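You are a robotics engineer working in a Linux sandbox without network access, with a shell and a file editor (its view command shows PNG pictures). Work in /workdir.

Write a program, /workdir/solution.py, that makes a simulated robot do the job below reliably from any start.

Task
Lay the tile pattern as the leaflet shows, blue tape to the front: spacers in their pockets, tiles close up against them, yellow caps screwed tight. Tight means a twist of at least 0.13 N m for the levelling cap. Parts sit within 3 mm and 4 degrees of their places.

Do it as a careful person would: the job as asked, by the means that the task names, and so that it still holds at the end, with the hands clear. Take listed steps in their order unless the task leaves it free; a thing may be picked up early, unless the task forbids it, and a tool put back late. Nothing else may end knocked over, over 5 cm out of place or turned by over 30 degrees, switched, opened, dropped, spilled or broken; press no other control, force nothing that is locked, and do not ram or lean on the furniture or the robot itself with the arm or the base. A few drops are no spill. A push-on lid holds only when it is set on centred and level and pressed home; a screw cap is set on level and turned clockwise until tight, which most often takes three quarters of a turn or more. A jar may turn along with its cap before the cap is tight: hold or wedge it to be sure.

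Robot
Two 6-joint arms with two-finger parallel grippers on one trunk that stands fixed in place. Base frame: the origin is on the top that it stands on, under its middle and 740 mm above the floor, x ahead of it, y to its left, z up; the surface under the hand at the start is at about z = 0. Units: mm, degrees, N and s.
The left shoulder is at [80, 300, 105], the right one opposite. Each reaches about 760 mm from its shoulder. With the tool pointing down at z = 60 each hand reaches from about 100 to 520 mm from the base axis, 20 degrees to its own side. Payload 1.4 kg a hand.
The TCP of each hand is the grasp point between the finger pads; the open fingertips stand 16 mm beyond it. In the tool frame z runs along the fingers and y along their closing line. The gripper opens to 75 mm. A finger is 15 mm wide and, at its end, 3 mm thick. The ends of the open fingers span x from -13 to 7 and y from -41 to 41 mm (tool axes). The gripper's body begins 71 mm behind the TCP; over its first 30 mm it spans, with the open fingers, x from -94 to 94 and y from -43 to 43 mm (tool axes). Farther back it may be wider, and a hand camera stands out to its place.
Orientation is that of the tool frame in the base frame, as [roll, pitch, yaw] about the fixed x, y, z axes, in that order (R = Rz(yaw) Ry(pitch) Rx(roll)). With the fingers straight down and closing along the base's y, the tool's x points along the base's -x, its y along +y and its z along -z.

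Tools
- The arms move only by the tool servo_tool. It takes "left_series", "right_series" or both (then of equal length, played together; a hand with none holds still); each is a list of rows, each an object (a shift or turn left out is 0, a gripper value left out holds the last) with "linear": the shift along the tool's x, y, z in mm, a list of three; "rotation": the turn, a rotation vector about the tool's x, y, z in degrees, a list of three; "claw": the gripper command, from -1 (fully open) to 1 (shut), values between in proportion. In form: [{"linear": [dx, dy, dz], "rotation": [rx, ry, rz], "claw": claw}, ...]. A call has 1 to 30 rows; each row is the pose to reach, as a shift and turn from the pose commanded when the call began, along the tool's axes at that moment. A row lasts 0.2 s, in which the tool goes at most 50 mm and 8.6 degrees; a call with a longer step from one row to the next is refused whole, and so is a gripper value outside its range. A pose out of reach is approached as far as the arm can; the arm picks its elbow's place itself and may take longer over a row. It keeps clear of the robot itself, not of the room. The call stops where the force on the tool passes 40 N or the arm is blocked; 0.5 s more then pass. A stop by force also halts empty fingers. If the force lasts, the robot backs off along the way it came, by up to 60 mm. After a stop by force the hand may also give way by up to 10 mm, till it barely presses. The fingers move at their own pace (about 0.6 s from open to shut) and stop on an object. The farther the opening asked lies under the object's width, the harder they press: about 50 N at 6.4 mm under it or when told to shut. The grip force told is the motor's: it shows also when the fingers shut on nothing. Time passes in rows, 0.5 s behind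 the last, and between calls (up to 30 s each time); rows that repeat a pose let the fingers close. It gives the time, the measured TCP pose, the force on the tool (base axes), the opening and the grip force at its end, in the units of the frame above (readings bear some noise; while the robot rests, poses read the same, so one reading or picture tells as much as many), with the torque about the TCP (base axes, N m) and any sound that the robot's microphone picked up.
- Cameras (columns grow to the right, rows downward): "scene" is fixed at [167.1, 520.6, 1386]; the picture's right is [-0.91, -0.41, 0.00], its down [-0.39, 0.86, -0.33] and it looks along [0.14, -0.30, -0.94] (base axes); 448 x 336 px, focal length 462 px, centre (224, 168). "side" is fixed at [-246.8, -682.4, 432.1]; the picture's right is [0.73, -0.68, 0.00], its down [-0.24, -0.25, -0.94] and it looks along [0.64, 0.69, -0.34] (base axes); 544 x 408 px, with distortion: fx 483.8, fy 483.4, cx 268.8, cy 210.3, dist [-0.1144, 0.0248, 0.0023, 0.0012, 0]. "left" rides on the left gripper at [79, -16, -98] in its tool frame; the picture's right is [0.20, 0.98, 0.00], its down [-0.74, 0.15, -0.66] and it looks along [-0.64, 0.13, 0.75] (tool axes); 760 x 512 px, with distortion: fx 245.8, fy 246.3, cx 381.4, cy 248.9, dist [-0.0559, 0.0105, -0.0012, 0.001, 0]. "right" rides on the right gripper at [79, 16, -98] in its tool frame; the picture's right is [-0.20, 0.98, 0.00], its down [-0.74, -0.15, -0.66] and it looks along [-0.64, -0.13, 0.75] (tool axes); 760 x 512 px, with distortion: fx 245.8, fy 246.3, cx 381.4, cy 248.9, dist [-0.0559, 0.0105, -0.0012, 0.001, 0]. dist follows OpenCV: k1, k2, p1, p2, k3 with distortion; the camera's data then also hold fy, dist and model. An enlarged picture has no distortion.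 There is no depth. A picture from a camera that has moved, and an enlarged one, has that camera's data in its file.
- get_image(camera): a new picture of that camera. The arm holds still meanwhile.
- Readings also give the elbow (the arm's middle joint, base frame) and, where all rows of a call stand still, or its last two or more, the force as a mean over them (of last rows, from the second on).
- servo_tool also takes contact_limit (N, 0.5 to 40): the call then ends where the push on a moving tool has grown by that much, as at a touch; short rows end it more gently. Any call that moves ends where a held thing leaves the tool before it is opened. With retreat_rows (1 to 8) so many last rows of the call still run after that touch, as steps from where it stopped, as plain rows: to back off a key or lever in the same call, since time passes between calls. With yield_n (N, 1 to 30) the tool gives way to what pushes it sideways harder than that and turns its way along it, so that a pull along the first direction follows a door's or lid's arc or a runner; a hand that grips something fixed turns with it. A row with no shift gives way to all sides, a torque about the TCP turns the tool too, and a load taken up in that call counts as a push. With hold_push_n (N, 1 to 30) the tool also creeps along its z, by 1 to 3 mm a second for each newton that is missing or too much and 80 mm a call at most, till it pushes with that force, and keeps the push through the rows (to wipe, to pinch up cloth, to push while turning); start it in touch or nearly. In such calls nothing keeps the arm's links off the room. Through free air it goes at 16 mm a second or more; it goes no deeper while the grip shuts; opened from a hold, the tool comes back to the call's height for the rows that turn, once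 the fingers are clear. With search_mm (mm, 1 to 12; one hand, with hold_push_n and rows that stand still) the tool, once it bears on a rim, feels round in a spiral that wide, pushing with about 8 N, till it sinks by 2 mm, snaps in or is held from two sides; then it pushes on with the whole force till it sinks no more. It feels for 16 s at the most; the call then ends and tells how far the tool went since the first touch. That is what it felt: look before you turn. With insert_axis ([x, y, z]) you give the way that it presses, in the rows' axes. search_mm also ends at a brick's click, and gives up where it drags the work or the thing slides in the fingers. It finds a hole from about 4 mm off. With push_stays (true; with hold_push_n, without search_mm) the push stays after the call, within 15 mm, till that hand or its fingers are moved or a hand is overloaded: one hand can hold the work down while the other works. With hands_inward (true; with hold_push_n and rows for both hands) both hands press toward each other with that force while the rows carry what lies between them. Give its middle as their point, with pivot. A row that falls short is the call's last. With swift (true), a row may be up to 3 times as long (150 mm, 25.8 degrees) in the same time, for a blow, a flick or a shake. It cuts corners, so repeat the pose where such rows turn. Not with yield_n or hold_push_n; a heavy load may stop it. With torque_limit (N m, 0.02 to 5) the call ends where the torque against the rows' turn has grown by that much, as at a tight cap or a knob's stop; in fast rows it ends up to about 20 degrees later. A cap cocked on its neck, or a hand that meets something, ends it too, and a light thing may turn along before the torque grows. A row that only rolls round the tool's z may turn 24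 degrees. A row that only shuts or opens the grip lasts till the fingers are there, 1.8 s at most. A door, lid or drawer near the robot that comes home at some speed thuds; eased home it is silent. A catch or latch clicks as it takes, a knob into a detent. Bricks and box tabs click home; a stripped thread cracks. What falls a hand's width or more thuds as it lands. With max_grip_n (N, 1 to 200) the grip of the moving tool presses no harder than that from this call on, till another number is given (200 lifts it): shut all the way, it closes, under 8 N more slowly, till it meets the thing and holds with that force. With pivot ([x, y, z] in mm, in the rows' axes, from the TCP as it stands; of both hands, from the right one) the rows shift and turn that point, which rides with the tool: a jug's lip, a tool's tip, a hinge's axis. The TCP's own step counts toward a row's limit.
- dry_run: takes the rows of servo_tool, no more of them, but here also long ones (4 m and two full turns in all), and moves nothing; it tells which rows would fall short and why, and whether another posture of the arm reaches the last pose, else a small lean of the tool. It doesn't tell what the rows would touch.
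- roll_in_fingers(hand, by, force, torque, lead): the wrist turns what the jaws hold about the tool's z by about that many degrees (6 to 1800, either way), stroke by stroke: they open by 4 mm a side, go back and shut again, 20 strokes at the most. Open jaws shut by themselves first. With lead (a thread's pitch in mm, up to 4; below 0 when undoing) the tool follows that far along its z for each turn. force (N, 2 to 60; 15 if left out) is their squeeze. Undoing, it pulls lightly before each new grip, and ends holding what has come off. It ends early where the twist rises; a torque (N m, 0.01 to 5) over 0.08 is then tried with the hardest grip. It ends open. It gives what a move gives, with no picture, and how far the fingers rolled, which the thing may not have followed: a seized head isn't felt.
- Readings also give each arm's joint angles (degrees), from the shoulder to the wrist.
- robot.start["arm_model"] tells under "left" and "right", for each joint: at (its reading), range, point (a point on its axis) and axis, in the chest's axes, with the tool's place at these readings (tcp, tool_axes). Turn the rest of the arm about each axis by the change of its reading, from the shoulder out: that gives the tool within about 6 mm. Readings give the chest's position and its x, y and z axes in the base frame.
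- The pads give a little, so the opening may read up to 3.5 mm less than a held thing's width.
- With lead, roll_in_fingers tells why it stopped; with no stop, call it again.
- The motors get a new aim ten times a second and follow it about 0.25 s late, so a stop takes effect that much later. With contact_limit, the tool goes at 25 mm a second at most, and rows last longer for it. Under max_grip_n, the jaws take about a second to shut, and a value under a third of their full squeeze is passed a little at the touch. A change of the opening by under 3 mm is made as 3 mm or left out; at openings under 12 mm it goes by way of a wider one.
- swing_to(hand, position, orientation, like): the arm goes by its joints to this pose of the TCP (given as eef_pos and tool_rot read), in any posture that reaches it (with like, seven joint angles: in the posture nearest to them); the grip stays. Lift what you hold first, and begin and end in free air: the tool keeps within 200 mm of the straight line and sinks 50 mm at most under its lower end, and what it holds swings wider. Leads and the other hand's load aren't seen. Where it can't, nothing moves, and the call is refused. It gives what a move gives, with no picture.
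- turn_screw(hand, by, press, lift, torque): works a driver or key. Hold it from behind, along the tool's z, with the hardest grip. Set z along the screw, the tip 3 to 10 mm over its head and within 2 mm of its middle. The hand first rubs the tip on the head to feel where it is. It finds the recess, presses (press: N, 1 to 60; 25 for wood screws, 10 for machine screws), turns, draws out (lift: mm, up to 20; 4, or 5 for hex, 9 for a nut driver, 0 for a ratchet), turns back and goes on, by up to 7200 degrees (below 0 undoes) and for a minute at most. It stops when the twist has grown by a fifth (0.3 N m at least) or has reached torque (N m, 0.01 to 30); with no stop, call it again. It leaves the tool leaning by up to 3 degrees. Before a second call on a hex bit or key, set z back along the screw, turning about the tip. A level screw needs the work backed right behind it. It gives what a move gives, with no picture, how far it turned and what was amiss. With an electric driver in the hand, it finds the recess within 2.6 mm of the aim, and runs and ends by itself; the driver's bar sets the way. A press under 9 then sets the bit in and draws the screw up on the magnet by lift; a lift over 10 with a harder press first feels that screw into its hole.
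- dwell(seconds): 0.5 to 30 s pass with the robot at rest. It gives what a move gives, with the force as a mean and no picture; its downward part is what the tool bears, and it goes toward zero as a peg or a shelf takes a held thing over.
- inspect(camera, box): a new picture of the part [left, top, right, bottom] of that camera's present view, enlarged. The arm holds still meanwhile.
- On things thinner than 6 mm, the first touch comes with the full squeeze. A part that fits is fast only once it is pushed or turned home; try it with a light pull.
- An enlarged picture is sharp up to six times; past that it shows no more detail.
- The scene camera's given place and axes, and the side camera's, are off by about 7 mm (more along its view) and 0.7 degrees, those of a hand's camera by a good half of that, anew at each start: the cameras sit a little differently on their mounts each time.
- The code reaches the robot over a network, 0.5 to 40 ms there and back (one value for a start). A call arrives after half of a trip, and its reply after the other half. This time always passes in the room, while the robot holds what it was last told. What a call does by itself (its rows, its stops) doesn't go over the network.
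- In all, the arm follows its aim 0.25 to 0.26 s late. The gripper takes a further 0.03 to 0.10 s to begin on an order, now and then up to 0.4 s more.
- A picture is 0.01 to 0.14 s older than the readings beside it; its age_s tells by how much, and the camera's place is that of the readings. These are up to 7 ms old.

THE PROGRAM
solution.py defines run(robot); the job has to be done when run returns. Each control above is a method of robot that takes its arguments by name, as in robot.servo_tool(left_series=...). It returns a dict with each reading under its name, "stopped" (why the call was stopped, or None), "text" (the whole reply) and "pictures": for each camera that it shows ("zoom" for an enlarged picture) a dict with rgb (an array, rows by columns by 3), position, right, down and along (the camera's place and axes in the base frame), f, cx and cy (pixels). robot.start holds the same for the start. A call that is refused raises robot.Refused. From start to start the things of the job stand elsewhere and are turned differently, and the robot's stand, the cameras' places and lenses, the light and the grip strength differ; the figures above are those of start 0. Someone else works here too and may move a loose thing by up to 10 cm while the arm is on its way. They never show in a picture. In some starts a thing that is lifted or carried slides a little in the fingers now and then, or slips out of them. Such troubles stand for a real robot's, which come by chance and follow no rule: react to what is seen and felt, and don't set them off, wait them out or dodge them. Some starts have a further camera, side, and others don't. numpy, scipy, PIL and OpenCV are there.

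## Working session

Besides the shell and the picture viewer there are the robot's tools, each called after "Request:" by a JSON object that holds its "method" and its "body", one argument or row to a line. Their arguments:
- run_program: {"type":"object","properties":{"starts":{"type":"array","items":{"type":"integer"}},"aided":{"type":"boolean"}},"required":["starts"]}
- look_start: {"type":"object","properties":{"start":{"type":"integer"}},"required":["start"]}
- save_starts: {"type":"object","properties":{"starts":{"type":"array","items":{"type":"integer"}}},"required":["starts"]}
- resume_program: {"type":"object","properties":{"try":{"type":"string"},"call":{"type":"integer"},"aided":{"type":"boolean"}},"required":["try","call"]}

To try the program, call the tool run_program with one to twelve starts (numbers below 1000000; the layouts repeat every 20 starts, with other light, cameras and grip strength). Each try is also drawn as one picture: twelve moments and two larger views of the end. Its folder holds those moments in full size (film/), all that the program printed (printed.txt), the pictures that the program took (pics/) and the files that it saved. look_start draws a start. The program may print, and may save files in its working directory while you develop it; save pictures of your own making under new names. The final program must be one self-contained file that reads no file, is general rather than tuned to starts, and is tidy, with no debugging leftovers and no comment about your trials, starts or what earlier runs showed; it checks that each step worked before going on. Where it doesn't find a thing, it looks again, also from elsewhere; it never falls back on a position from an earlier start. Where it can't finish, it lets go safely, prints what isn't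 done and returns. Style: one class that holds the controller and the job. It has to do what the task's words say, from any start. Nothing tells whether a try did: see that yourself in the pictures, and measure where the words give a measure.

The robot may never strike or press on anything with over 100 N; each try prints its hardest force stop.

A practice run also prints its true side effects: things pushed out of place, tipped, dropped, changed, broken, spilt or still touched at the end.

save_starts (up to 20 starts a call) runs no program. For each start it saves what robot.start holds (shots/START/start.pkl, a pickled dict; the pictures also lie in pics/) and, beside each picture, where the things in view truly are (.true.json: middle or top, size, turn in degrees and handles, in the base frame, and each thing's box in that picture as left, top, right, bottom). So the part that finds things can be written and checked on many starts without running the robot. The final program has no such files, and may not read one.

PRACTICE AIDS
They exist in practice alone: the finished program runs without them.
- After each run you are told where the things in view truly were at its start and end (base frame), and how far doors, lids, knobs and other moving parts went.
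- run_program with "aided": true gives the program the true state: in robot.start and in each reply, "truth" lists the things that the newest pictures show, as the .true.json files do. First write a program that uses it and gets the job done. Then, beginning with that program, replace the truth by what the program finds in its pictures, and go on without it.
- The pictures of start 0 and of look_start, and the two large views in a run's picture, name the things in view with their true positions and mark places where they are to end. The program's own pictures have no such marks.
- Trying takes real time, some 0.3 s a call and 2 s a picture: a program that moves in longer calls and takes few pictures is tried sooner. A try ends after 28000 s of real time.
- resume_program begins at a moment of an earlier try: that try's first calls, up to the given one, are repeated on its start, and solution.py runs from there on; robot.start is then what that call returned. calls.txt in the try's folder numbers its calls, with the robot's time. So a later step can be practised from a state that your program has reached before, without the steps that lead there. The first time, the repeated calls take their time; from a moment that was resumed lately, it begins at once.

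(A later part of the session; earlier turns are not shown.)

Request:
{"method": "run_program", "body": {
  "starts": [701,702,709,710,711,712,713,714,715,717,718,719]
}}

```text
start 701: the program ran to its end; ended at 1337 s after 728 calls; force stops 0; side effects: none; picture: runs/037_start701/film.png
truly, at the start (base frame, mm): backer board middle [344.0, -53.0, 23.0], turned 85.0 degrees; glazed tile middle [370.0, 325.0, 23.0], turned -90.0 degrees; glazed tile middle [265.0, 195.0, 23.0], turned -90.0 degrees; glazed tile middle [370.0, -315.0, 23.0], turned -90.0 degrees; glazed tile middle [475.0, 195.0, 23.0], turned -90.0 degrees; glazed tile middle [475.0, -315.0, 23.0], turned -90.0 degrees; glazed tile middle [265.0, 325.0, 23.0], turned -90.0 degrees; glazed tile middle [265.0, -315.0, 23.0], turned -90.0 degrees; glazed tile middle [370.0, 195.0, 23.0], turned -90.0 degrees; glazed tile middle [475.0, 325.0, 23.0], turned -90.0 degrees; levelling spacer middle [236.0, -401.0, 32.0], turned -32.0 degrees; levelling spacer middle [330.0, -410.0, 32.0], turned -90.0 degrees; levelling spacer middle [392.0, -397.0, 32.0], turned -136.0 degrees; levelling spacer middle [490.0, -410.0, 32.0], turned -90.0 degrees; levelling cap middle [250.0, -472.0, 24.0], turned -90.0 degrees; levelling cap middle [330.0, -472.0, 24.0], turned -90.0 degrees
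truly, at the end (base frame, mm): backer board middle [344.0, -53.0, 23.0], turned 85.0 degrees; glazed tile middle [290.0, -49.0, 29.0], turned -95.0 degrees; glazed tile middle [399.0, -58.0, 29.0], turned -94.0 degrees; glazed tile middle [300.0, 55.0, 29.0], turned -95.0 degrees; glazed tile middle [281.0, -153.0, 29.0], turned -95.0 degrees; glazed tile middle [344.0, -54.0, 29.0], turned -94.0 degrees; glazed tile middle [390.0, -162.0, 29.0], turned -95.0 degrees; glazed tile middle [336.0, -157.0, 29.0], turned -94.0 degrees; glazed tile middle [353.0, 51.0, 29.0], turned -95.0 degrees; glazed tile middle [408.0, 46.0, 29.0], turned -94.0 degrees; levelling spacer middle [322.0, 1.0, 41.0], turned 84.0 degrees; levelling spacer middle [375.0, -4.0, 41.0], turned -7.0 degrees; levelling spacer middle [367.0, -107.0, 41.0], turned -5.0 degrees; levelling spacer middle [313.0, -103.0, 41.0], turned -6.0 degrees; levelling cap middle [322.0, 1.0, 46.0], turned 2.0 degrees; levelling cap middle [375.0, -4.0, 46.0], turned 160.0 degrees
All parts are home and the caps are tight.

start 702: the program ran to its end; ended at 1465 s after 795 calls; force stops 0; side effects: none; picture: runs/037_start702/film.png
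truly, at the start (base frame, mm): backer board middle [370.0, 40.0, 23.0], turned -90.0 degrees; glazed tile middle [370.0, 425.0, 23.0], turned -90.0 degrees; glazed tile middle [265.0, 295.0, 23.0], turned -90.0 degrees; glazed tile middle [370.0, -215.0, 23.0], turned -90.0 degrees; glazed tile middle [475.0, 295.0, 23.0], turned -90.0 degrees; glazed tile middle [475.0, -215.0, 23.0], turned -90.0 degrees; glazed tile middle [265.0, 425.0, 23.0], turned -90.0 degrees; glazed tile middle [265.0, -215.0, 23.0], turned -90.0 degrees; glazed tile middle [370.0, 295.0, 23.0], turned -90.0 degrees; glazed tile middle [475.0, 425.0, 23.0], turned -90.0 degrees; levelling spacer middle [250.0, -310.0, 32.0], turned -90.0 degrees; levelling spacer middle [330.0, -310.0, 32.0], turned -90.0 degrees; levelling spacer middle [393.0, -293.0, 32.0], turned -109.0 degrees; levelling spacer middle [490.0, -310.0, 32.0], turned -90.0 degrees; levelling cap middle [250.0, -372.0, 24.0], turned -90.0 degrees; levelling cap middle [330.0, -372.0, 24.0], turned -90.0 degrees
truly, at the end (base frame, mm): backer board middle [370.0, 40.0, 23.0], turned -90.0 degrees; glazed tile middle [371.0, -64.0, 29.0], turned 92.0 degrees; glazed tile middle [425.0, 144.0, 29.0], turned 90.0 degrees; glazed tile middle [316.0, -64.0, 29.0], turned 91.0 degrees; glazed tile middle [371.0, 144.0, 29.0], turned 90.0 degrees; glazed tile middle [425.0, -65.0, 29.0], turned 90.0 degrees; glazed tile middle [316.0, 144.0, 29.0], turned 90.0 degrees; glazed tile middle [316.0, 40.0, 29.0], turned 90.0 degrees; glazed tile middle [425.0, 40.0, 29.0], turned -90.0 degrees; glazed tile middle [370.0, 40.0, 29.0], turned 90.0 degrees; levelling spacer middle [343.0, -12.0, 41.0], turned 179.0 degrees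; levelling spacer middle [397.0, -12.0, 41.0], turned -179.0 degrees; levelling spacer middle [398.0, 92.0, 41.0], turned 180.0 degrees; levelling spacer middle [343.0, 92.0, 41.0], turned -2.0 degrees; levelling cap middle [397.0, -12.0, 46.0], turned 21.0 degrees; levelling cap middle [343.0, -12.0, 46.0], turned -50.0 degrees
Setback: stopped in row 8 (left hand): the held thing left the tool; the commanded pose is now the measured one
All parts are home and the caps are tight.

start 709: the program ran to its end; ended at 1276 s after 691 calls; force stops 0; side effects: none; picture: runs/037_start709/film.png
truly, at the start (base frame, mm): backer board middle [320.0, -60.0, 23.0], turned -90.0 degrees; glazed tile middle [320.0, 325.0, 23.0], turned -90.0 degrees; glazed tile middle [215.0, 195.0, 23.0], turned -90.0 degrees; glazed tile middle [320.0, -315.0, 23.0], turned -90.0 degrees; glazed tile middle [425.0, 195.0, 23.0], turned -90.0 degrees; glazed tile middle [425.0, -315.0, 23.0], turned -90.0 degrees; glazed tile middle [215.0, 325.0, 23.0], turned -90.0 degrees; glazed tile middle [215.0, -315.0, 23.0], turned -90.0 degrees; glazed tile middle [320.0, 195.0, 23.0], turned -90.0 degrees; glazed tile middle [425.0, 325.0, 23.0], turned -90.0 degrees; levelling spacer middle [200.0, -410.0, 32.0], turned -90.0 degrees; levelling spacer middle [280.0, -410.0, 32.0], turned -90.0 degrees; levelling spacer middle [360.0, -410.0, 32.0], turned -90.0 degrees; levelling spacer middle [440.0, -410.0, 32.0], turned -90.0 degrees; levelling cap middle [200.0, -472.0, 24.0], turned -90.0 degrees; levelling cap middle [261.0, -468.0, 24.0], turned 85.0 degrees
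truly, at the end (base frame, mm): backer board middle [320.0, -60.0, 23.0], turned -90.0 degrees; glazed tile middle [320.0, -164.0, 29.0], turned 90.0 degrees; glazed tile middle [375.0, 44.0, 29.0], turned -89.0 degrees; glazed tile middle [266.0, -164.0, 29.0], turned 90.0 degrees; glazed tile middle [320.0, 45.0, 29.0], turned 90.0 degrees; glazed tile middle [374.0, -164.0, 29.0], turned 90.0 degrees; glazed tile middle [375.0, -60.0, 29.0], turned 90.0 degrees; glazed tile middle [266.0, -59.0, 29.0], turned 90.0 degrees; glazed tile middle [267.0, 45.0, 29.0], turned 90.0 degrees; glazed tile middle [320.0, -59.0, 29.0], turned 90.0 degrees; levelling spacer middle [347.0, -112.0, 41.0], turned 178.0 degrees; levelling spacer middle [293.0, -112.0, 41.0], turned 179.0 degrees; levelling spacer middle [293.0, -8.0, 41.0], turned -180.0 degrees; levelling spacer middle [347.0, -8.0, 41.0], turned 179.0 degrees; levelling cap middle [347.0, -112.0, 46.0], turned -174.0 degrees; levelling cap middle [293.0, -112.0, 46.0], turned 3.0 degrees
All parts are home and the caps are tight.

start 710: the program ran to its end; ended at 1313 s after 702 calls; force stops 0; side effects: none; picture: runs/037_start710/film.png
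truly, at the start (base frame, mm): backer board middle [370.0, -10.0, 23.0], turned -90.0 degrees; glazed tile middle [370.0, 375.0, 23.0], turned -90.0 degrees; glazed tile middle [265.0, 245.0, 23.0], turned -90.0 degrees; glazed tile middle [370.0, -265.0, 23.0], turned -90.0 degrees; glazed tile middle [475.0, 245.0, 23.0], turned -90.0 degrees; glazed tile middle [475.0, -265.0, 23.0], turned -90.0 degrees; glazed tile middle [265.0, 375.0, 23.0], turned -90.0 degrees; glazed tile middle [265.0, -265.0, 23.0], turned -90.0 degrees; glazed tile middle [370.0, 245.0, 23.0], turned -90.0 degrees; glazed tile middle [475.0, 375.0, 23.0], turned -90.0 degrees; levelling spacer middle [233.0, -369.0, 32.0], turned 121.0 degrees; levelling spacer middle [330.0, -360.0, 32.0], turned -90.0 degrees; levelling spacer middle [410.0, -360.0, 32.0], turned -90.0 degrees; levelling spacer middle [490.0, -360.0, 32.0], turned -90.0 degrees; levelling cap middle [250.0, -422.0, 24.0], turned -90.0 degrees; levelling cap middle [321.0, -440.0, 24.0], turned 45.0 degrees
truly, at the end (base frame, mm): backer board middle [370.0, -10.0, 23.0], turned -90.0 degrees; glazed tile middle [370.0, -114.0, 29.0], turned 90.0 degrees; glazed tile middle [425.0, 94.0, 29.0], turned 90.0 degrees; glazed tile middle [315.0, -114.0, 29.0], turned 90.0 degrees; glazed tile middle [370.0, 94.0, 29.0], turned 90.0 degrees; glazed tile middle [424.0, -115.0, 29.0], turned 90.0 degrees; glazed tile middle [316.0, 94.0, 29.0], turned 90.0 degrees; glazed tile middle [316.0, -10.0, 29.0], turned 90.0 degrees; glazed tile middle [426.0, -10.0, 29.0], turned 92.0 degrees; glazed tile middle [370.0, -10.0, 29.0], turned 90.0 degrees; levelling spacer middle [397.0, -62.0, 41.0], turned -1.0 degrees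; levelling spacer middle [343.0, -62.0, 41.0], turned 179.0 degrees; levelling spacer middle [343.0, 42.0, 41.0], turned 178.0 degrees; levelling spacer middle [397.0, 42.0, 41.0], turned 178.0 degrees; levelling cap middle [397.0, -62.0, 46.0], turned -171.0 degrees; levelling cap middle [343.0, -62.0, 46.0], turned -40.0 degrees
Setback: the spacer is not where it was
All parts are home and the caps are tight.

start 711: the program ran to its end; ended at 1249 s after 666 calls; force stops 0; side effects: none; picture: runs/037_start711/film.png
truly, at the start (base frame, mm): backer board middle [296.0, 46.0, 23.0], turned -6.0 degrees; glazed tile middle [320.0, 475.0, 23.0], turned -90.0 degrees; glazed tile middle [215.0, 345.0, 23.0], turned -90.0 degrees; glazed tile middle [320.0, -165.0, 23.0], turned -90.0 degrees; glazed tile middle [425.0, 345.0, 23.0], turned -90.0 degrees; glazed tile middle [425.0, -165.0, 23.0], turned -90.0 degrees; glazed tile middle [215.0, 475.0, 23.0], turned -90.0 degrees; glazed tile middle [215.0, -165.0, 23.0], turned -90.0 degrees; glazed tile middle [320.0, 345.0, 23.0], turned -90.0 degrees; glazed tile middle [425.0, 475.0, 23.0], turned -90.0 degrees; levelling spacer middle [200.0, -260.0, 32.0], turned -90.0 degrees; levelling spacer middle [287.0, -268.0, 32.0], turned 8.0 degrees; levelling spacer middle [377.0, -256.0, 32.0], turned -177.0 degrees; levelling spacer middle [440.0, -260.0, 32.0], turned -90.0 degrees; levelling cap middle [200.0, -322.0, 24.0], turned -90.0 degrees; levelling cap middle [280.0, -322.0, 24.0], turned -90.0 degrees
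truly, at the end (base frame, mm): backer board middle [296.0, 46.0, 23.0], turned -6.0 degrees; glazed tile middle [400.0, 36.0, 29.0], turned 175.0 degrees; glazed tile middle [290.0, -8.0, 29.0], turned 175.0 degrees; glazed tile middle [296.0, 46.0, 29.0], turned 175.0 degrees; glazed tile middle [198.0, 110.0, 29.0], turned 175.0 degrees; glazed tile middle [394.0, -18.0, 29.0], turned 175.0 degrees; glazed tile middle [187.0, 3.0, 29.0], turned 174.0 degrees; glazed tile middle [192.0, 58.0, 29.0], turned 174.0 degrees; glazed tile middle [301.0, 100.0, 29.0], turned 174.0 degrees; glazed tile middle [406.0, 89.0, 29.0], turned 174.0 degrees; levelling spacer middle [351.0, 68.0, 41.0], turned -8.0 degrees; levelling spacer middle [345.0, 14.0, 41.0], turned -7.0 degrees; levelling spacer middle [241.0, 24.0, 41.0], turned 173.0 degrees; levelling spacer middle [247.0, 78.0, 41.0], turned -97.0 degrees; levelling cap middle [351.0, 68.0, 46.0], turned 129.0 degrees; levelling cap middle [345.0, 14.0, 46.0], turned 0.0 degrees
All parts are home and the caps are tight.

start 712: the program ran to its end; ended at 1285 s after 705 calls; force stops 0; side effects: none; picture: runs/037_start712/film.png
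truly, at the start (base frame, mm): backer board middle [298.0, 108.0, 23.0], turned -3.0 degrees; glazed tile middle [320.0, 475.0, 23.0], turned -90.0 degrees; glazed tile middle [215.0, 345.0, 23.0], turned -90.0 degrees; glazed tile middle [320.0, -165.0, 23.0], turned -90.0 degrees; glazed tile middle [425.0, 345.0, 23.0], turned -90.0 degrees; glazed tile middle [425.0, -165.0, 23.0], turned -90.0 degrees; glazed tile middle [215.0, 475.0, 23.0], turned -90.0 degrees; glazed tile middle [215.0, -165.0, 23.0], turned -90.0 degrees; glazed tile middle [320.0, 345.0, 23.0], turned -90.0 degrees; glazed tile middle [425.0, 475.0, 23.0], turned -90.0 degrees; levelling spacer middle [198.0, -275.0, 32.0], turned -84.0 degrees; levelling spacer middle [280.0, -260.0, 32.0], turned -90.0 degrees; levelling spacer middle [360.0, -260.0, 32.0], turned -90.0 degrees; levelling spacer middle [440.0, -260.0, 32.0], turned -90.0 degrees; levelling cap middle [200.0, -322.0, 24.0], turned -90.0 degrees; levelling cap middle [280.0, -322.0, 24.0], turned -90.0 degrees
truly, at the end (base frame, mm): backer board middle [298.0, 108.0, 23.0], turned -3.0 degrees; glazed tile middle [402.0, 102.0, 29.0], turned 177.0 degrees; glazed tile middle [197.0, 168.0, 29.0], turned 178.0 degrees; glazed tile middle [298.0, 108.0, 29.0], turned 177.0 degrees; glazed tile middle [194.0, 114.0, 29.0], turned 177.0 degrees; glazed tile middle [399.0, 47.0, 29.0], turned 176.0 degrees; glazed tile middle [301.0, 162.0, 29.0], turned 177.0 degrees; glazed tile middle [295.0, 54.0, 29.0], turned 177.0 degrees; glazed tile middle [191.0, 59.0, 29.0], turned 178.0 degrees; glazed tile middle [405.0, 155.0, 29.0], turned 177.0 degrees; levelling spacer middle [348.0, 78.0, 41.0], turned -95.0 degrees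; levelling spacer middle [352.0, 132.0, 41.0], turned -95.0 degrees; levelling spacer middle [244.0, 84.0, 41.0], turned -5.0 degrees; levelling spacer middle [248.0, 138.0, 41.0], turned 175.0 degrees; levelling cap middle [352.0, 132.0, 46.0], turned -85.0 degrees; levelling cap middle [348.0, 78.0, 46.0], turned 2.0 degrees
All parts are home and the caps are tight.

start 713: the program ran to its end; ended at 1240 s after 697 calls; force stops 0; side effects: none; picture: runs/037_start713/film.png
truly, at the start (base frame, mm): backer board middle [289.0, -45.0, 23.0], turned 10.0 degrees; glazed tile middle [320.0, 375.0, 23.0], turned -90.0 degrees; glazed tile middle [215.0, 245.0, 23.0], turned -90.0 degrees; glazed tile middle [320.0, -265.0, 23.0], turned -90.0 degrees; glazed tile middle [425.0, 245.0, 23.0], turned -90.0 degrees; glazed tile middle [425.0, -265.0, 23.0], turned -90.0 degrees; glazed tile middle [215.0, 375.0, 23.0], turned -90.0 degrees; glazed tile middle [215.0, -265.0, 23.0], turned -90.0 degrees; glazed tile middle [320.0, 245.0, 23.0], turned -90.0 degrees; glazed tile middle [425.0, 375.0, 23.0], turned -90.0 degrees; levelling spacer middle [200.0, -360.0, 32.0], turned -90.0 degrees; levelling spacer middle [280.0, -360.0, 32.0], turned -90.0 degrees; levelling spacer middle [360.0, -360.0, 32.0], turned -90.0 degrees; levelling spacer middle [454.0, -363.0, 32.0], turned 8.0 degrees; levelling cap middle [184.0, -429.0, 24.0], turned 152.0 degrees; levelling cap middle [280.0, -422.0, 24.0], turned -90.0 degrees
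truly, at the end (base frame, mm): backer board middle [289.0, -45.0, 23.0], turned 10.0 degrees; glazed tile middle [392.0, -28.0, 29.0], turned -170.0 degrees; glazed tile middle [298.0, -99.0, 29.0], turned -170.0 degrees; glazed tile middle [288.0, -45.0, 29.0], turned -170.0 degrees; glazed tile middle [177.0, -9.0, 29.0], turned -170.0 degrees; glazed tile middle [401.0, -81.0, 29.0], turned -169.0 degrees; glazed tile middle [195.0, -116.0, 29.0], turned -170.0 degrees; glazed tile middle [186.0, -62.0, 29.0], turned -170.0 degrees; glazed tile middle [280.0, 10.0, 29.0], turned -170.0 degrees; glazed tile middle [383.0, 25.0, 29.0], turned -170.0 degrees; levelling spacer middle [336.0, -10.0, 41.0], turned -82.0 degrees; levelling spacer middle [345.0, -63.0, 41.0], turned -81.0 degrees; levelling spacer middle [242.0, -80.0, 41.0], turned -81.0 degrees; levelling spacer middle [233.0, -27.0, 41.0], turned 9.0 degrees; levelling cap middle [336.0, -10.0, 46.0], turned -150.0 degrees; levelling cap middle [345.0, -63.0, 46.0], turned -63.0 degrees
All parts are home and the caps are tight.

start 714: the program ran to its end; ended at 1352 s after 747 calls; force stops 0; side effects: none; picture: runs/037_start714/film.png
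truly, at the start (base frame, mm): backer board middle [370.0, 40.0, 23.0], turned -90.0 degrees; glazed tile middle [370.0, 425.0, 23.0], turned -90.0 degrees; glazed tile middle [265.0, 295.0, 23.0], turned -90.0 degrees; glazed tile middle [370.0, -215.0, 23.0], turned -90.0 degrees; glazed tile middle [475.0, 295.0, 23.0], turned -90.0 degrees; glazed tile middle [475.0, -215.0, 23.0], turned -90.0 degrees; glazed tile middle [265.0, 425.0, 23.0], turned -90.0 degrees; glazed tile middle [265.0, -215.0, 23.0], turned -90.0 degrees; glazed tile middle [370.0, 295.0, 23.0], turned -90.0 degrees; glazed tile middle [475.0, 425.0, 23.0], turned -90.0 degrees; levelling spacer middle [250.0, -310.0, 32.0], turned -90.0 degrees; levelling spacer middle [330.0, -310.0, 32.0], turned -90.0 degrees; levelling spacer middle [410.0, -310.0, 32.0], turned -90.0 degrees; levelling spacer middle [490.0, -310.0, 32.0], turned -90.0 degrees; levelling cap middle [264.0, -390.0, 24.0], turned 67.0 degrees; levelling cap middle [330.0, -372.0, 24.0], turned -90.0 degrees
truly, at the end (base frame, mm): backer board middle [370.0, 40.0, 23.0], turned -90.0 degrees; glazed tile middle [316.0, 144.0, 29.0], turned 90.0 degrees; glazed tile middle [425.0, 144.0, 29.0], turned 90.0 degrees; glazed tile middle [316.0, -64.0, 29.0], turned 90.0 degrees; glazed tile middle [370.0, 144.0, 29.0], turned 90.0 degrees; glazed tile middle [423.0, -64.0, 29.0], turned 90.0 degrees; glazed tile middle [369.0, -64.0, 29.0], turned 90.0 degrees; glazed tile middle [316.0, 41.0, 29.0], turned 90.0 degrees; glazed tile middle [424.0, 40.0, 29.0], turned 90.0 degrees; glazed tile middle [370.0, 39.0, 29.0], turned 90.0 degrees; levelling spacer middle [397.0, -12.0, 41.0], turned 180.0 degrees; levelling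 spacer middle [343.0, -12.0, 41.0], turned 180.0 degrees; levelling spacer middle [343.0, 92.0, 41.0], turned -91.0 degrees; levelling spacer middle [397.0, 92.0, 41.0], turned -92.0 degrees; levelling cap middle [397.0, -12.0, 46.0], turned 104.0 degrees; levelling cap middle [343.0, -12.0, 46.0], turned -172.0 degrees
All parts are home and the caps are tight.

start 715: the program ran to its end; ended at 1505 s after 801 calls; force stops 0; side effects: none; picture: runs/037_start715/film.png
truly, at the start (base frame, mm): backer board middle [370.0, 90.0, 23.0], turned -90.0 degrees; glazed tile middle [370.0, 475.0, 23.0], turned -90.0 degrees; glazed tile middle [265.0, 345.0, 23.0], turned -90.0 degrees; glazed tile middle [370.0, -165.0, 23.0], turned -90.0 degrees; glazed tile middle [475.0, 345.0, 23.0], turned -90.0 degrees; glazed tile middle [475.0, -165.0, 23.0], turned -90.0 degrees; glazed tile middle [265.0, 475.0, 23.0], turned -90.0 degrees; glazed tile middle [265.0, -165.0, 23.0], turned -90.0 degrees; glazed tile middle [370.0, 345.0, 23.0], turned -90.0 degrees; glazed tile middle [475.0, 475.0, 23.0], turned -90.0 degrees; levelling spacer middle [266.0, -251.0, 32.0], turned -44.0 degrees; levelling spacer middle [330.0, -260.0, 32.0], turned -90.0 degrees; levelling spacer middle [410.0, -260.0, 32.0], turned -90.0 degrees; levelling spacer middle [490.0, -260.0, 32.0], turned -90.0 degrees; levelling cap middle [250.0, -322.0, 24.0], turned -90.0 degrees; levelling cap middle [330.0, -322.0, 24.0], turned -90.0 degrees
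truly, at the end (base frame, mm): backer board middle [370.0, 90.0, 23.0], turned -90.0 degrees; glazed tile middle [424.0, 90.0, 29.0], turned 90.0 degrees; glazed tile middle [425.0, 194.0, 29.0], turned 90.0 degrees; glazed tile middle [316.0, -14.0, 29.0], turned 90.0 degrees; glazed tile middle [371.0, 194.0, 29.0], turned 90.0 degrees; glazed tile middle [424.0, -15.0, 29.0], turned -90.0 degrees; glazed tile middle [370.0, -14.0, 29.0], turned 91.0 degrees; glazed tile middle [316.0, 90.0, 29.0], turned -89.0 degrees; glazed tile middle [317.0, 194.0, 29.0], turned 90.0 degrees; glazed tile middle [370.0, 90.0, 29.0], turned 90.0 degrees; levelling spacer middle [343.0, 38.0, 41.0], turned 178.0 degrees; levelling spacer middle [397.0, 38.0, 41.0], turned -2.0 degrees; levelling spacer middle [343.0, 142.0, 41.0], turned 179.0 degrees; levelling spacer middle [397.0, 142.0, 41.0], turned 179.0 degrees; levelling cap middle [397.0, 38.0, 46.0], turned -13.0 degrees; levelling cap middle [343.0, 38.0, 46.0], turned -173.0 degrees
All parts are home and the caps are tight.

start 717: the program ran to its end; ended at 1439 s after 774 calls; force stops 0; side effects: none; picture: runs/037_start717/film.png
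truly, at the start (base frame, mm): backer board middle [320.0, -60.0, 23.0], turned -90.0 degrees; glazed tile middle [320.0, 325.0, 23.0], turned -90.0 degrees; glazed tile middle [215.0, 195.0, 23.0], turned -90.0 degrees; glazed tile middle [320.0, -315.0, 23.0], turned -90.0 degrees; glazed tile middle [425.0, 195.0, 23.0], turned -90.0 degrees; glazed tile middle [425.0, -315.0, 23.0], turned -90.0 degrees; glazed tile middle [215.0, 325.0, 23.0], turned -90.0 degrees; glazed tile middle [215.0, -315.0, 23.0], turned -90.0 degrees; glazed tile middle [320.0, 195.0, 23.0], turned -90.0 degrees; glazed tile middle [425.0, 325.0, 23.0], turned -90.0 degrees; levelling spacer middle [200.0, -410.0, 32.0], turned -90.0 degrees; levelling spacer middle [280.0, -410.0, 32.0], turned -90.0 degrees; levelling spacer middle [360.0, -410.0, 32.0], turned -90.0 degrees; levelling spacer middle [440.0, -410.0, 32.0], turned -90.0 degrees; levelling cap middle [193.0, -479.0, 24.0], turned -72.0 degrees; levelling cap middle [280.0, -472.0, 24.0], turned -90.0 degrees
truly, at the end (base frame, mm): backer board middle [320.0, -60.0, 23.0], turned -90.0 degrees; glazed tile middle [320.0, -164.0, 29.0], turned 90.0 degrees; glazed tile middle [375.0, 44.0, 29.0], turned -89.0 degrees; glazed tile middle [266.0, -164.0, 29.0], turned 91.0 degrees; glazed tile middle [321.0, 44.0, 29.0], turned 90.0 degrees; glazed tile middle [374.0, -165.0, 29.0], turned 90.0 degrees; glazed tile middle [267.0, 44.0, 29.0], turned 90.0 degrees; glazed tile middle [266.0, -60.0, 29.0], turned 91.0 degrees; glazed tile middle [375.0, -60.0, 29.0], turned -90.0 degrees; glazed tile middle [320.0, -60.0, 29.0], turned 90.0 degrees; levelling spacer middle [347.0, -112.0, 41.0], turned 178.0 degrees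; levelling spacer middle [348.0, -8.0, 41.0], turned 179.0 degrees; levelling spacer middle [293.0, -8.0, 41.0], turned 179.0 degrees; levelling spacer middle [293.0, -112.0, 41.0], turned 178.0 degrees; levelling cap middle [347.0, -112.0, 46.0], turned -155.0 degrees; levelling cap middle [293.0, -112.0, 46.0], turned -175.0 degrees
Setback: the spacer is not where it was
Setback: stopped in row 18 (right hand): the held thing left the tool; the commanded pose is now the measured one
All parts are home and the caps are tight.

start 718: the program ran to its end; ended at 1474 s after 802 calls; force stops 0; side effects: none; picture: runs/037_start718/film.png
truly, at the start (base frame, mm): backer board middle [370.0, 40.0, 23.0], turned -90.0 degrees; glazed tile middle [370.0, 425.0, 23.0], turned -90.0 degrees; glazed tile middle [265.0, 295.0, 23.0], turned -90.0 degrees; glazed tile middle [370.0, -215.0, 23.0], turned -90.0 degrees; glazed tile middle [475.0, 295.0, 23.0], turned -90.0 degrees; glazed tile middle [475.0, -215.0, 23.0], turned -90.0 degrees; glazed tile middle [265.0, 425.0, 23.0], turned -90.0 degrees; glazed tile middle [265.0, -215.0, 23.0], turned -90.0 degrees; glazed tile middle [370.0, 295.0, 23.0], turned -90.0 degrees; glazed tile middle [475.0, 425.0, 23.0], turned -90.0 degrees; levelling spacer middle [236.0, -298.0, 32.0], turned 106.0 degrees; levelling spacer middle [330.0, -310.0, 32.0], turned -90.0 degrees; levelling spacer middle [410.0, -310.0, 32.0], turned -90.0 degrees; levelling spacer middle [490.0, -310.0, 32.0], turned -90.0 degrees; levelling cap middle [245.0, -381.0, 24.0], turned 171.0 degrees; levelling cap middle [330.0, -372.0, 24.0], turned -90.0 degrees
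truly, at the end (base frame, mm): backer board middle [370.0, 40.0, 23.0], turned -90.0 degrees; glazed tile middle [370.0, -64.0, 29.0], turned 91.0 degrees; glazed tile middle [424.0, 144.0, 29.0], turned 90.0 degrees; glazed tile middle [316.0, -64.0, 29.0], turned 91.0 degrees; glazed tile middle [370.0, 144.0, 29.0], turned 91.0 degrees; glazed tile middle [424.0, -65.0, 29.0], turned 90.0 degrees; glazed tile middle [424.0, 40.0, 29.0], turned 90.0 degrees; glazed tile middle [316.0, 40.0, 29.0], turned 90.0 degrees; glazed tile middle [316.0, 144.0, 29.0], turned 90.0 degrees; glazed tile middle [370.0, 39.0, 29.0], turned -90.0 degrees; levelling spacer middle [397.0, -12.0, 41.0], turned 179.0 degrees; levelling spacer middle [343.0, -12.0, 41.0], turned -1.0 degrees; levelling spacer middle [343.0, 92.0, 41.0], turned -2.0 degrees; levelling spacer middle [397.0, 92.0, 41.0], turned 179.0 degrees; levelling cap middle [397.0, -12.0, 46.0], turned -59.0 degrees; levelling cap middle [343.0, -12.0, 46.0], turned -173.0 degrees
Setback: stopped in row 5 (left hand): the held thing left the tool; the commanded pose is now the measured one
All parts are home and the caps are tight.

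start 719: the program ran to its end; ended at 1365 s after 727 calls; force stops 0; side effects: none; picture: runs/037_start719/film.png
truly, at the start (base frame, mm): backer board middle [320.0, 40.0, 23.0], turned -90.0 degrees; glazed tile middle [320.0, 425.0, 23.0], turned -90.0 degrees; glazed tile middle [215.0, 295.0, 23.0], turned -90.0 degrees; glazed tile middle [320.0, -215.0, 23.0], turned -90.0 degrees; glazed tile middle [425.0, 295.0, 23.0], turned -90.0 degrees; glazed tile middle [425.0, -215.0, 23.0], turned -90.0 degrees; glazed tile middle [215.0, 425.0, 23.0], turned -90.0 degrees; glazed tile middle [215.0, -215.0, 23.0], turned -90.0 degrees; glazed tile middle [320.0, 295.0, 23.0], turned -90.0 degrees; glazed tile middle [425.0, 425.0, 23.0], turned -90.0 degrees; levelling spacer middle [200.0, -310.0, 32.0], turned -90.0 degrees; levelling spacer middle [280.0, -310.0, 32.0], turned -90.0 degrees; levelling spacer middle [360.0, -310.0, 32.0], turned -90.0 degrees; levelling spacer middle [440.0, -310.0, 32.0], turned -90.0 degrees; levelling cap middle [200.0, -372.0, 24.0], turned -90.0 degrees; levelling cap middle [261.0, -377.0, 24.0], turned 5.0 degrees
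truly, at the end (base frame, mm): backer board middle [320.0, 40.0, 23.0], turned -90.0 degrees; glazed tile middle [320.0, -64.0, 29.0], turned 91.0 degrees; glazed tile middle [375.0, 144.0, 29.0], turned 90.0 degrees; glazed tile middle [266.0, -65.0, 29.0], turned 90.0 degrees; glazed tile middle [321.0, 144.0, 29.0], turned 90.0 degrees; glazed tile middle [374.0, -65.0, 29.0], turned 90.0 degrees; glazed tile middle [376.0, 39.0, 29.0], turned 89.0 degrees; glazed tile middle [265.0, 40.0, 29.0], turned 90.0 degrees; glazed tile middle [267.0, 144.0, 29.0], turned 90.0 degrees; glazed tile middle [320.0, 39.0, 29.0], turned 91.0 degrees; levelling spacer middle [347.0, -13.0, 41.0], turned 179.0 degrees; levelling spacer middle [293.0, -12.0, 41.0], turned 179.0 degrees; levelling spacer middle [347.0, 92.0, 41.0], turned -2.0 degrees; levelling spacer middle [293.0, 92.0, 41.0], turned 178.0 degrees; levelling cap middle [347.0, -13.0, 46.0], turned -36.0 degrees; levelling cap middle [293.0, -12.0, 46.0], turned -76.0 degrees
All parts are home and the caps are tight.
```

```bash
cd /workdir; cmp solution.py tmp/solution_037.py && echo same; cat dev/ends.py; cat dev/offs.py; ls runs/037_start701 runs/037_start701/film
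```

```text
same
import sys, json, glob, numpy as np, cv2
from PIL import Image, ImageDraw
# python3 dev/ends.py RUN start:x,y,yaw ...   -> last film frame, rectified to the board (tape at the bottom)
run=sys.argv[1]; tiles=[]
for a in sys.argv[2:]:
    s,p=a.split(':'); x,y,yaw=map(float,p.split(','))
    d=f'runs/{run}_start{s}'; cam=json.load(open(d+'/pics/000_scene.json'))
    im=np.array(Image.open(sorted(glob.glob(d+'/film/11_*.png'))[0]).convert('RGB'))
    k=400/336; u,v=np.meshgrid(np.linspace(-200,200,400),np.linspace(150,-150,300)); c,sn=np.cos(np.radians(yaw)),np.sin(np.radians(yaw))
    P=np.dstack([x+c*u-sn*v,y+sn*u+c*v,33+0*u])-cam['position']
    z=P@cam['along']; px=(P@cam['right']/z*cam['f'])*k+320; py=(P@cam['down']/z*cam['f'])*k+200
    o=Image.fromarray(cv2.remap(im,px.astype('f'),py.astype('f'),cv2.INTER_CUBIC)); ImageDraw.Draw(o).text((4,4),s,fill=(0,0,255)); tiles.append(np.array(o))
while len(tiles)%4: tiles.append(0*tiles[0])
Image.fromarray(np.vstack([np.hstack(tiles[i:i+4]) for i in range(0,len(tiles),4)])).save('tmp/a.png')
import sys, numpy as np
# stdin lines: start | board x y yaw | tiles x y yaw; ... | spacers x y yaw; ...
for line in sys.stdin:
    s,b,t,p=line.split('|'); x,y,yaw=map(float,b.split()); c,n=np.cos(np.radians(yaw)),np.sin(np.radians(yaw)); out=[]
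    for txt,homes,per in ((t,[(u,v) for u in(-104,0,104) for v in(-54,0,54)],180),(p,[(u,v) for u in(-52,52) for v in(-27,27)],90)):
        a=np.array([list(map(float,q.split())) for q in txt.split(';')]); l=(a[:,:2]-[x,y])@np.array([[c,-n],[n,c]])
        d=np.linalg.norm(l[:,None]-np.array(homes),axis=2); assert len(set(d.argmin(1)))==len(homes)
        out+=['%.1f mm %.0f deg'%(d.min(1).max(),np.abs((a[:,2]-yaw+per/2)%per-per/2).max())]
    print(s,'tiles',out[0],' spacers',out[1])
runs/037_start701:
calls.txt
film
film.png
pics
printed.txt
solution.py

runs/037_start701/film:
00_0s.png
01_44s.png
02_89s.png
03_156s.png
04_221s.png
05_309s.png
06_430s.png
07_602s.png
08_785s.png
09_972s.png
10_1142s.png
11_1337s.png
```

```bash
cd /workdir; python3 dev/ends.py 037 701:344,-53,85 702:370,40,-90 709:320,-60,-90 710:370,-10,-90 711:296,46,-6 712:298,108,-3 713:289,-45,10 714:370,40,-90 715:370,90,-90 717:320,-60,-90 718:370,40,-90 719:320,40,-90
python3 dev/offs.py <<'EOF'
701|344 -53 85|290 -49 -95;399 -58 -94;300 55 -95;281 -153 -95;344 -54 -94;390 -162 -95;336 -157 -94;353 51 -95;408 46 -94|322 1 84;375 -4 -7;367 -107 -5;313 -103 -6
702|370 40 -90|371 -64 92;425 144 90;316 -64 91;371 144 90;425 -65 90;316 144 90;316 40 90;425 40 -90;370 40 90|343 -12 179;397 -12 -179;398 92 180;343 92 -2
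709|320 -60 -90|320 -164 90;375 44 -89;266 -164 90;320 45 90;374 -164 90;375 -60 90;266 -59 90;267 45 90;320 -59 90|347 -112 178;293 -112 179;293 -8 -180;347 -8 179
710|370 -10 -90|370 -114 90;425 94 90;315 -114 90;370 94 90;424 -115 90;316 94 90;316 -10 90;426 -10 92;370 -10 90|397 -62 -1;343 -62 179;343 42 178;397 42 178
711|296 46 -6|400 36 175;290 -8 175;296 46 175;198 110 175;394 -18 175;187 3 174;192 58 174;301 100 174;406 89 174|351 68 -8;345 14 -7;241 24 173;247 78 -97
712|298 108 -3|402 102 177;197 168 178;298 108 177;194 114 177;399 47 176;301 162 177;295 54 177;191 59 178;405 155 177|348 78 -95;352 132 -95;244 84 -5;248 138 175
713|289 -45 10|392 -28 -170;298 -99 -170;288 -45 -170;177 -9 -170;401 -81 -169;195 -116 -170;186 -62 -170;280 10 -170;383 25 -170|336 -10 -82;345 -63 -81;242 -80 -81;233 -27 9
714|370 40 -90|316 144 90;425 144 90;316 -64 90;370 144 90;423 -64 90;369 -64 90;316 41 90;424 40 90;370 39 90|397 -12 180;343 -12 180;343 92 -91;397 92 -92
715|370 90 -90|424 90 90;425 194 90;316 -14 90;371 194 90;424 -15 -90;370 -14 91;316 90 -89;317 194 90;370 90 90|343 38 178;397 38 -2;343 142 179;397 142 179
717|320 -60 -90|320 -164 90;375 44 -89;266 -164 91;321 44 90;374 -165 90;267 44 90;266 -60 91;375 -60 -90;320 -60 90|347 -112 178;348 -8 179;293 -8 179;293 -112 178
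718|370 40 -90|370 -64 91;424 144 90;316 -64 91;370 144 91;424 -65 90;424 40 90;316 40 90;316 144 90;370 39 -90|397 -12 179;343 -12 -1;343 92 -2;397 92 179
719|320 40 -90|320 -64 91;375 144 90;266 -65 90;321 144 90;374 -65 90;376 39 89;265 40 90;267 144 90;320 39 91|347 -13 179;293 -12 179;347 92 -2;293 92 178
EOF
```

```text
701 tiles 1.4 mm 1 deg  spacers 0.7 mm 2 deg
702 tiles 1.4 mm 2 deg  spacers 1.0 mm 2 deg
709 tiles 1.4 mm 1 deg  spacers 0.0 mm 2 deg
710 tiles 2.0 mm 2 deg  spacers 0.0 mm 2 deg
711 tiles 1.3 mm 1 deg  spacers 0.7 mm 2 deg
712 tiles 1.6 mm 1 deg  spacers 0.7 mm 2 deg
713 tiles 1.9 mm 1 deg  spacers 0.8 mm 2 deg
714 tiles 1.0 mm 0 deg  spacers 0.0 mm 2 deg
715 tiles 1.0 mm 1 deg  spacers 0.0 mm 2 deg
717 tiles 1.0 mm 1 deg  spacers 1.0 mm 2 deg
718 tiles 1.0 mm 1 deg  spacers 0.0 mm 2 deg
719 tiles 2.2 mm 1 deg  spacers 1.0 mm 2 deg
```

View /workdir/tmp/a.png

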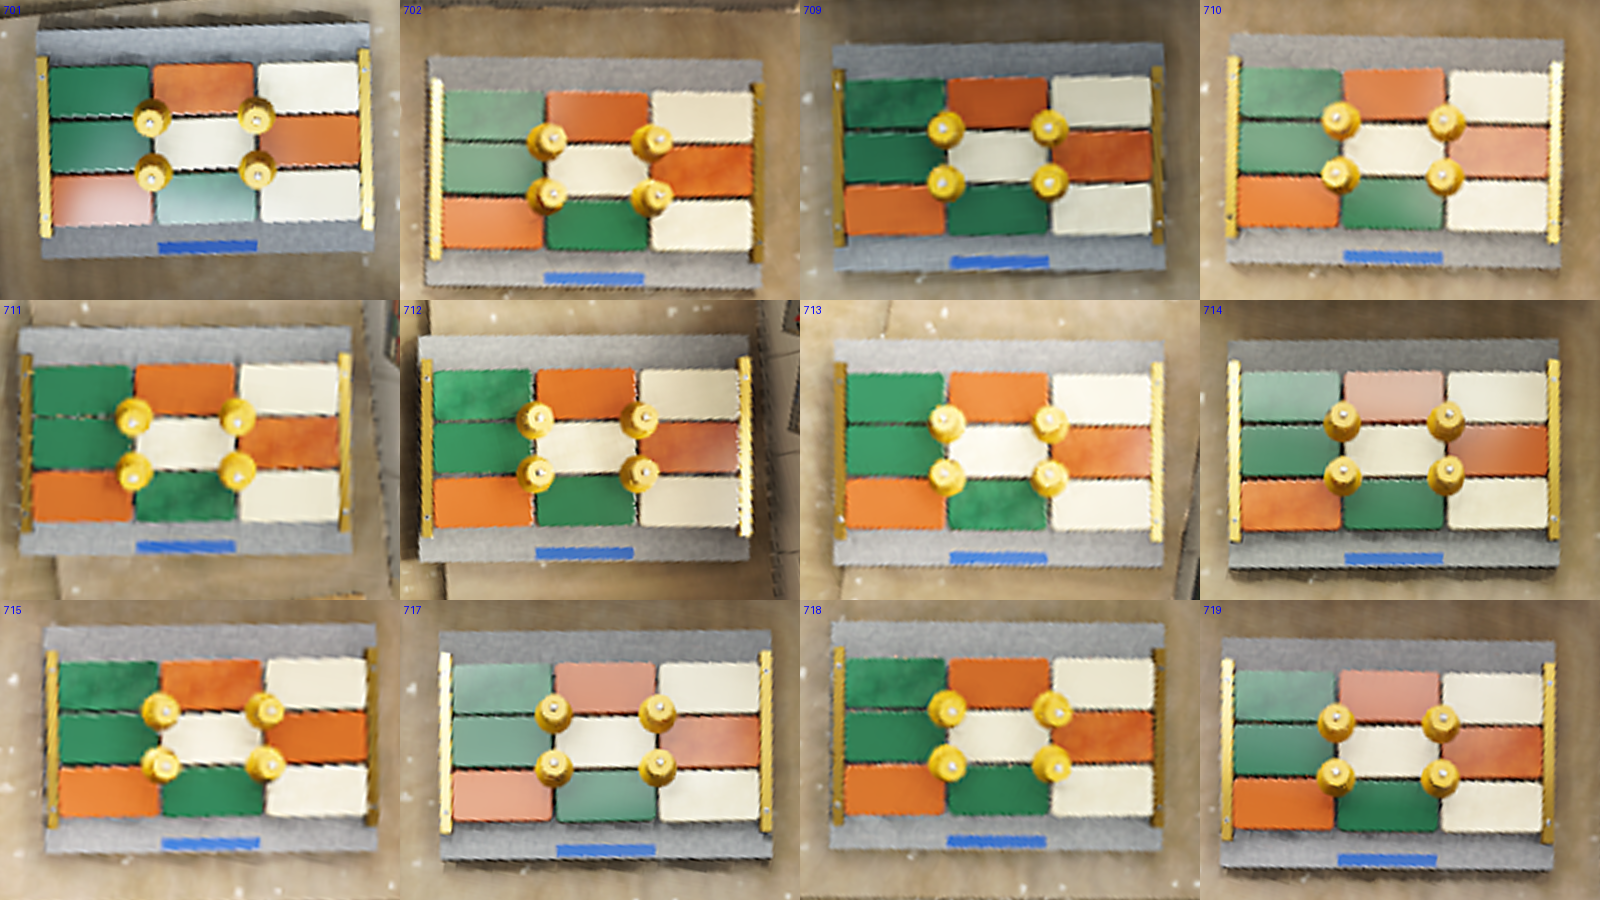

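```bash
cd /workdir; awk 'length>140 {print FILENAME": "FNR": "length}' solution.py; grep -n "open(\|pickle\|truth\|aided" solution.py; grep -c "^class " solution.py; grep -n "#" solution.py
```

```text
solution.py: 1263: 144
solution.py: 1427: 141
solution.py: 1459: 143
1
24:# The kit.
39:# Grips: the width between the fingers, the tips' height over the part's underside, the openings before and after,
40:# the headings that the hand may have, and how many turns of the part look alike.
45:# A fallen part is gripped across its waist: how far up its axis that is, and how far the tips reach past the axis.
48:# The arms.
55:# A way that costs the arm more than this is so near its limits that the part had better go by a resting place.
59:# A finger's cross-sections in the tool's frame: z, the x of its far edge, its thickness.
61:# The postures from which an arm looks at the board: turn, lean, roll, height, distance before the middle.
66:# Poses
131:# Shapes: straight edges, the flanks of round bodies, and convex solids that hide what lies behind them
248:# From close by, the lower edge of a spacer's plate shows better than the upper one, which bright light washes out.
282:# Fitting shapes to pictures
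648:# Kinematics. An arm's model holds its joints' offsets, gains and sag, and the offsets of its foot and its hand.
823:    # Moving
949:    # Looking
979:    # Calibrating
1038:    # Finding the parts
1138:    # Seeing things close by
1204:    # Planning
1347:    # Taking and setting down
1443:    # Pushing and screwing home
1543:    # The job
```

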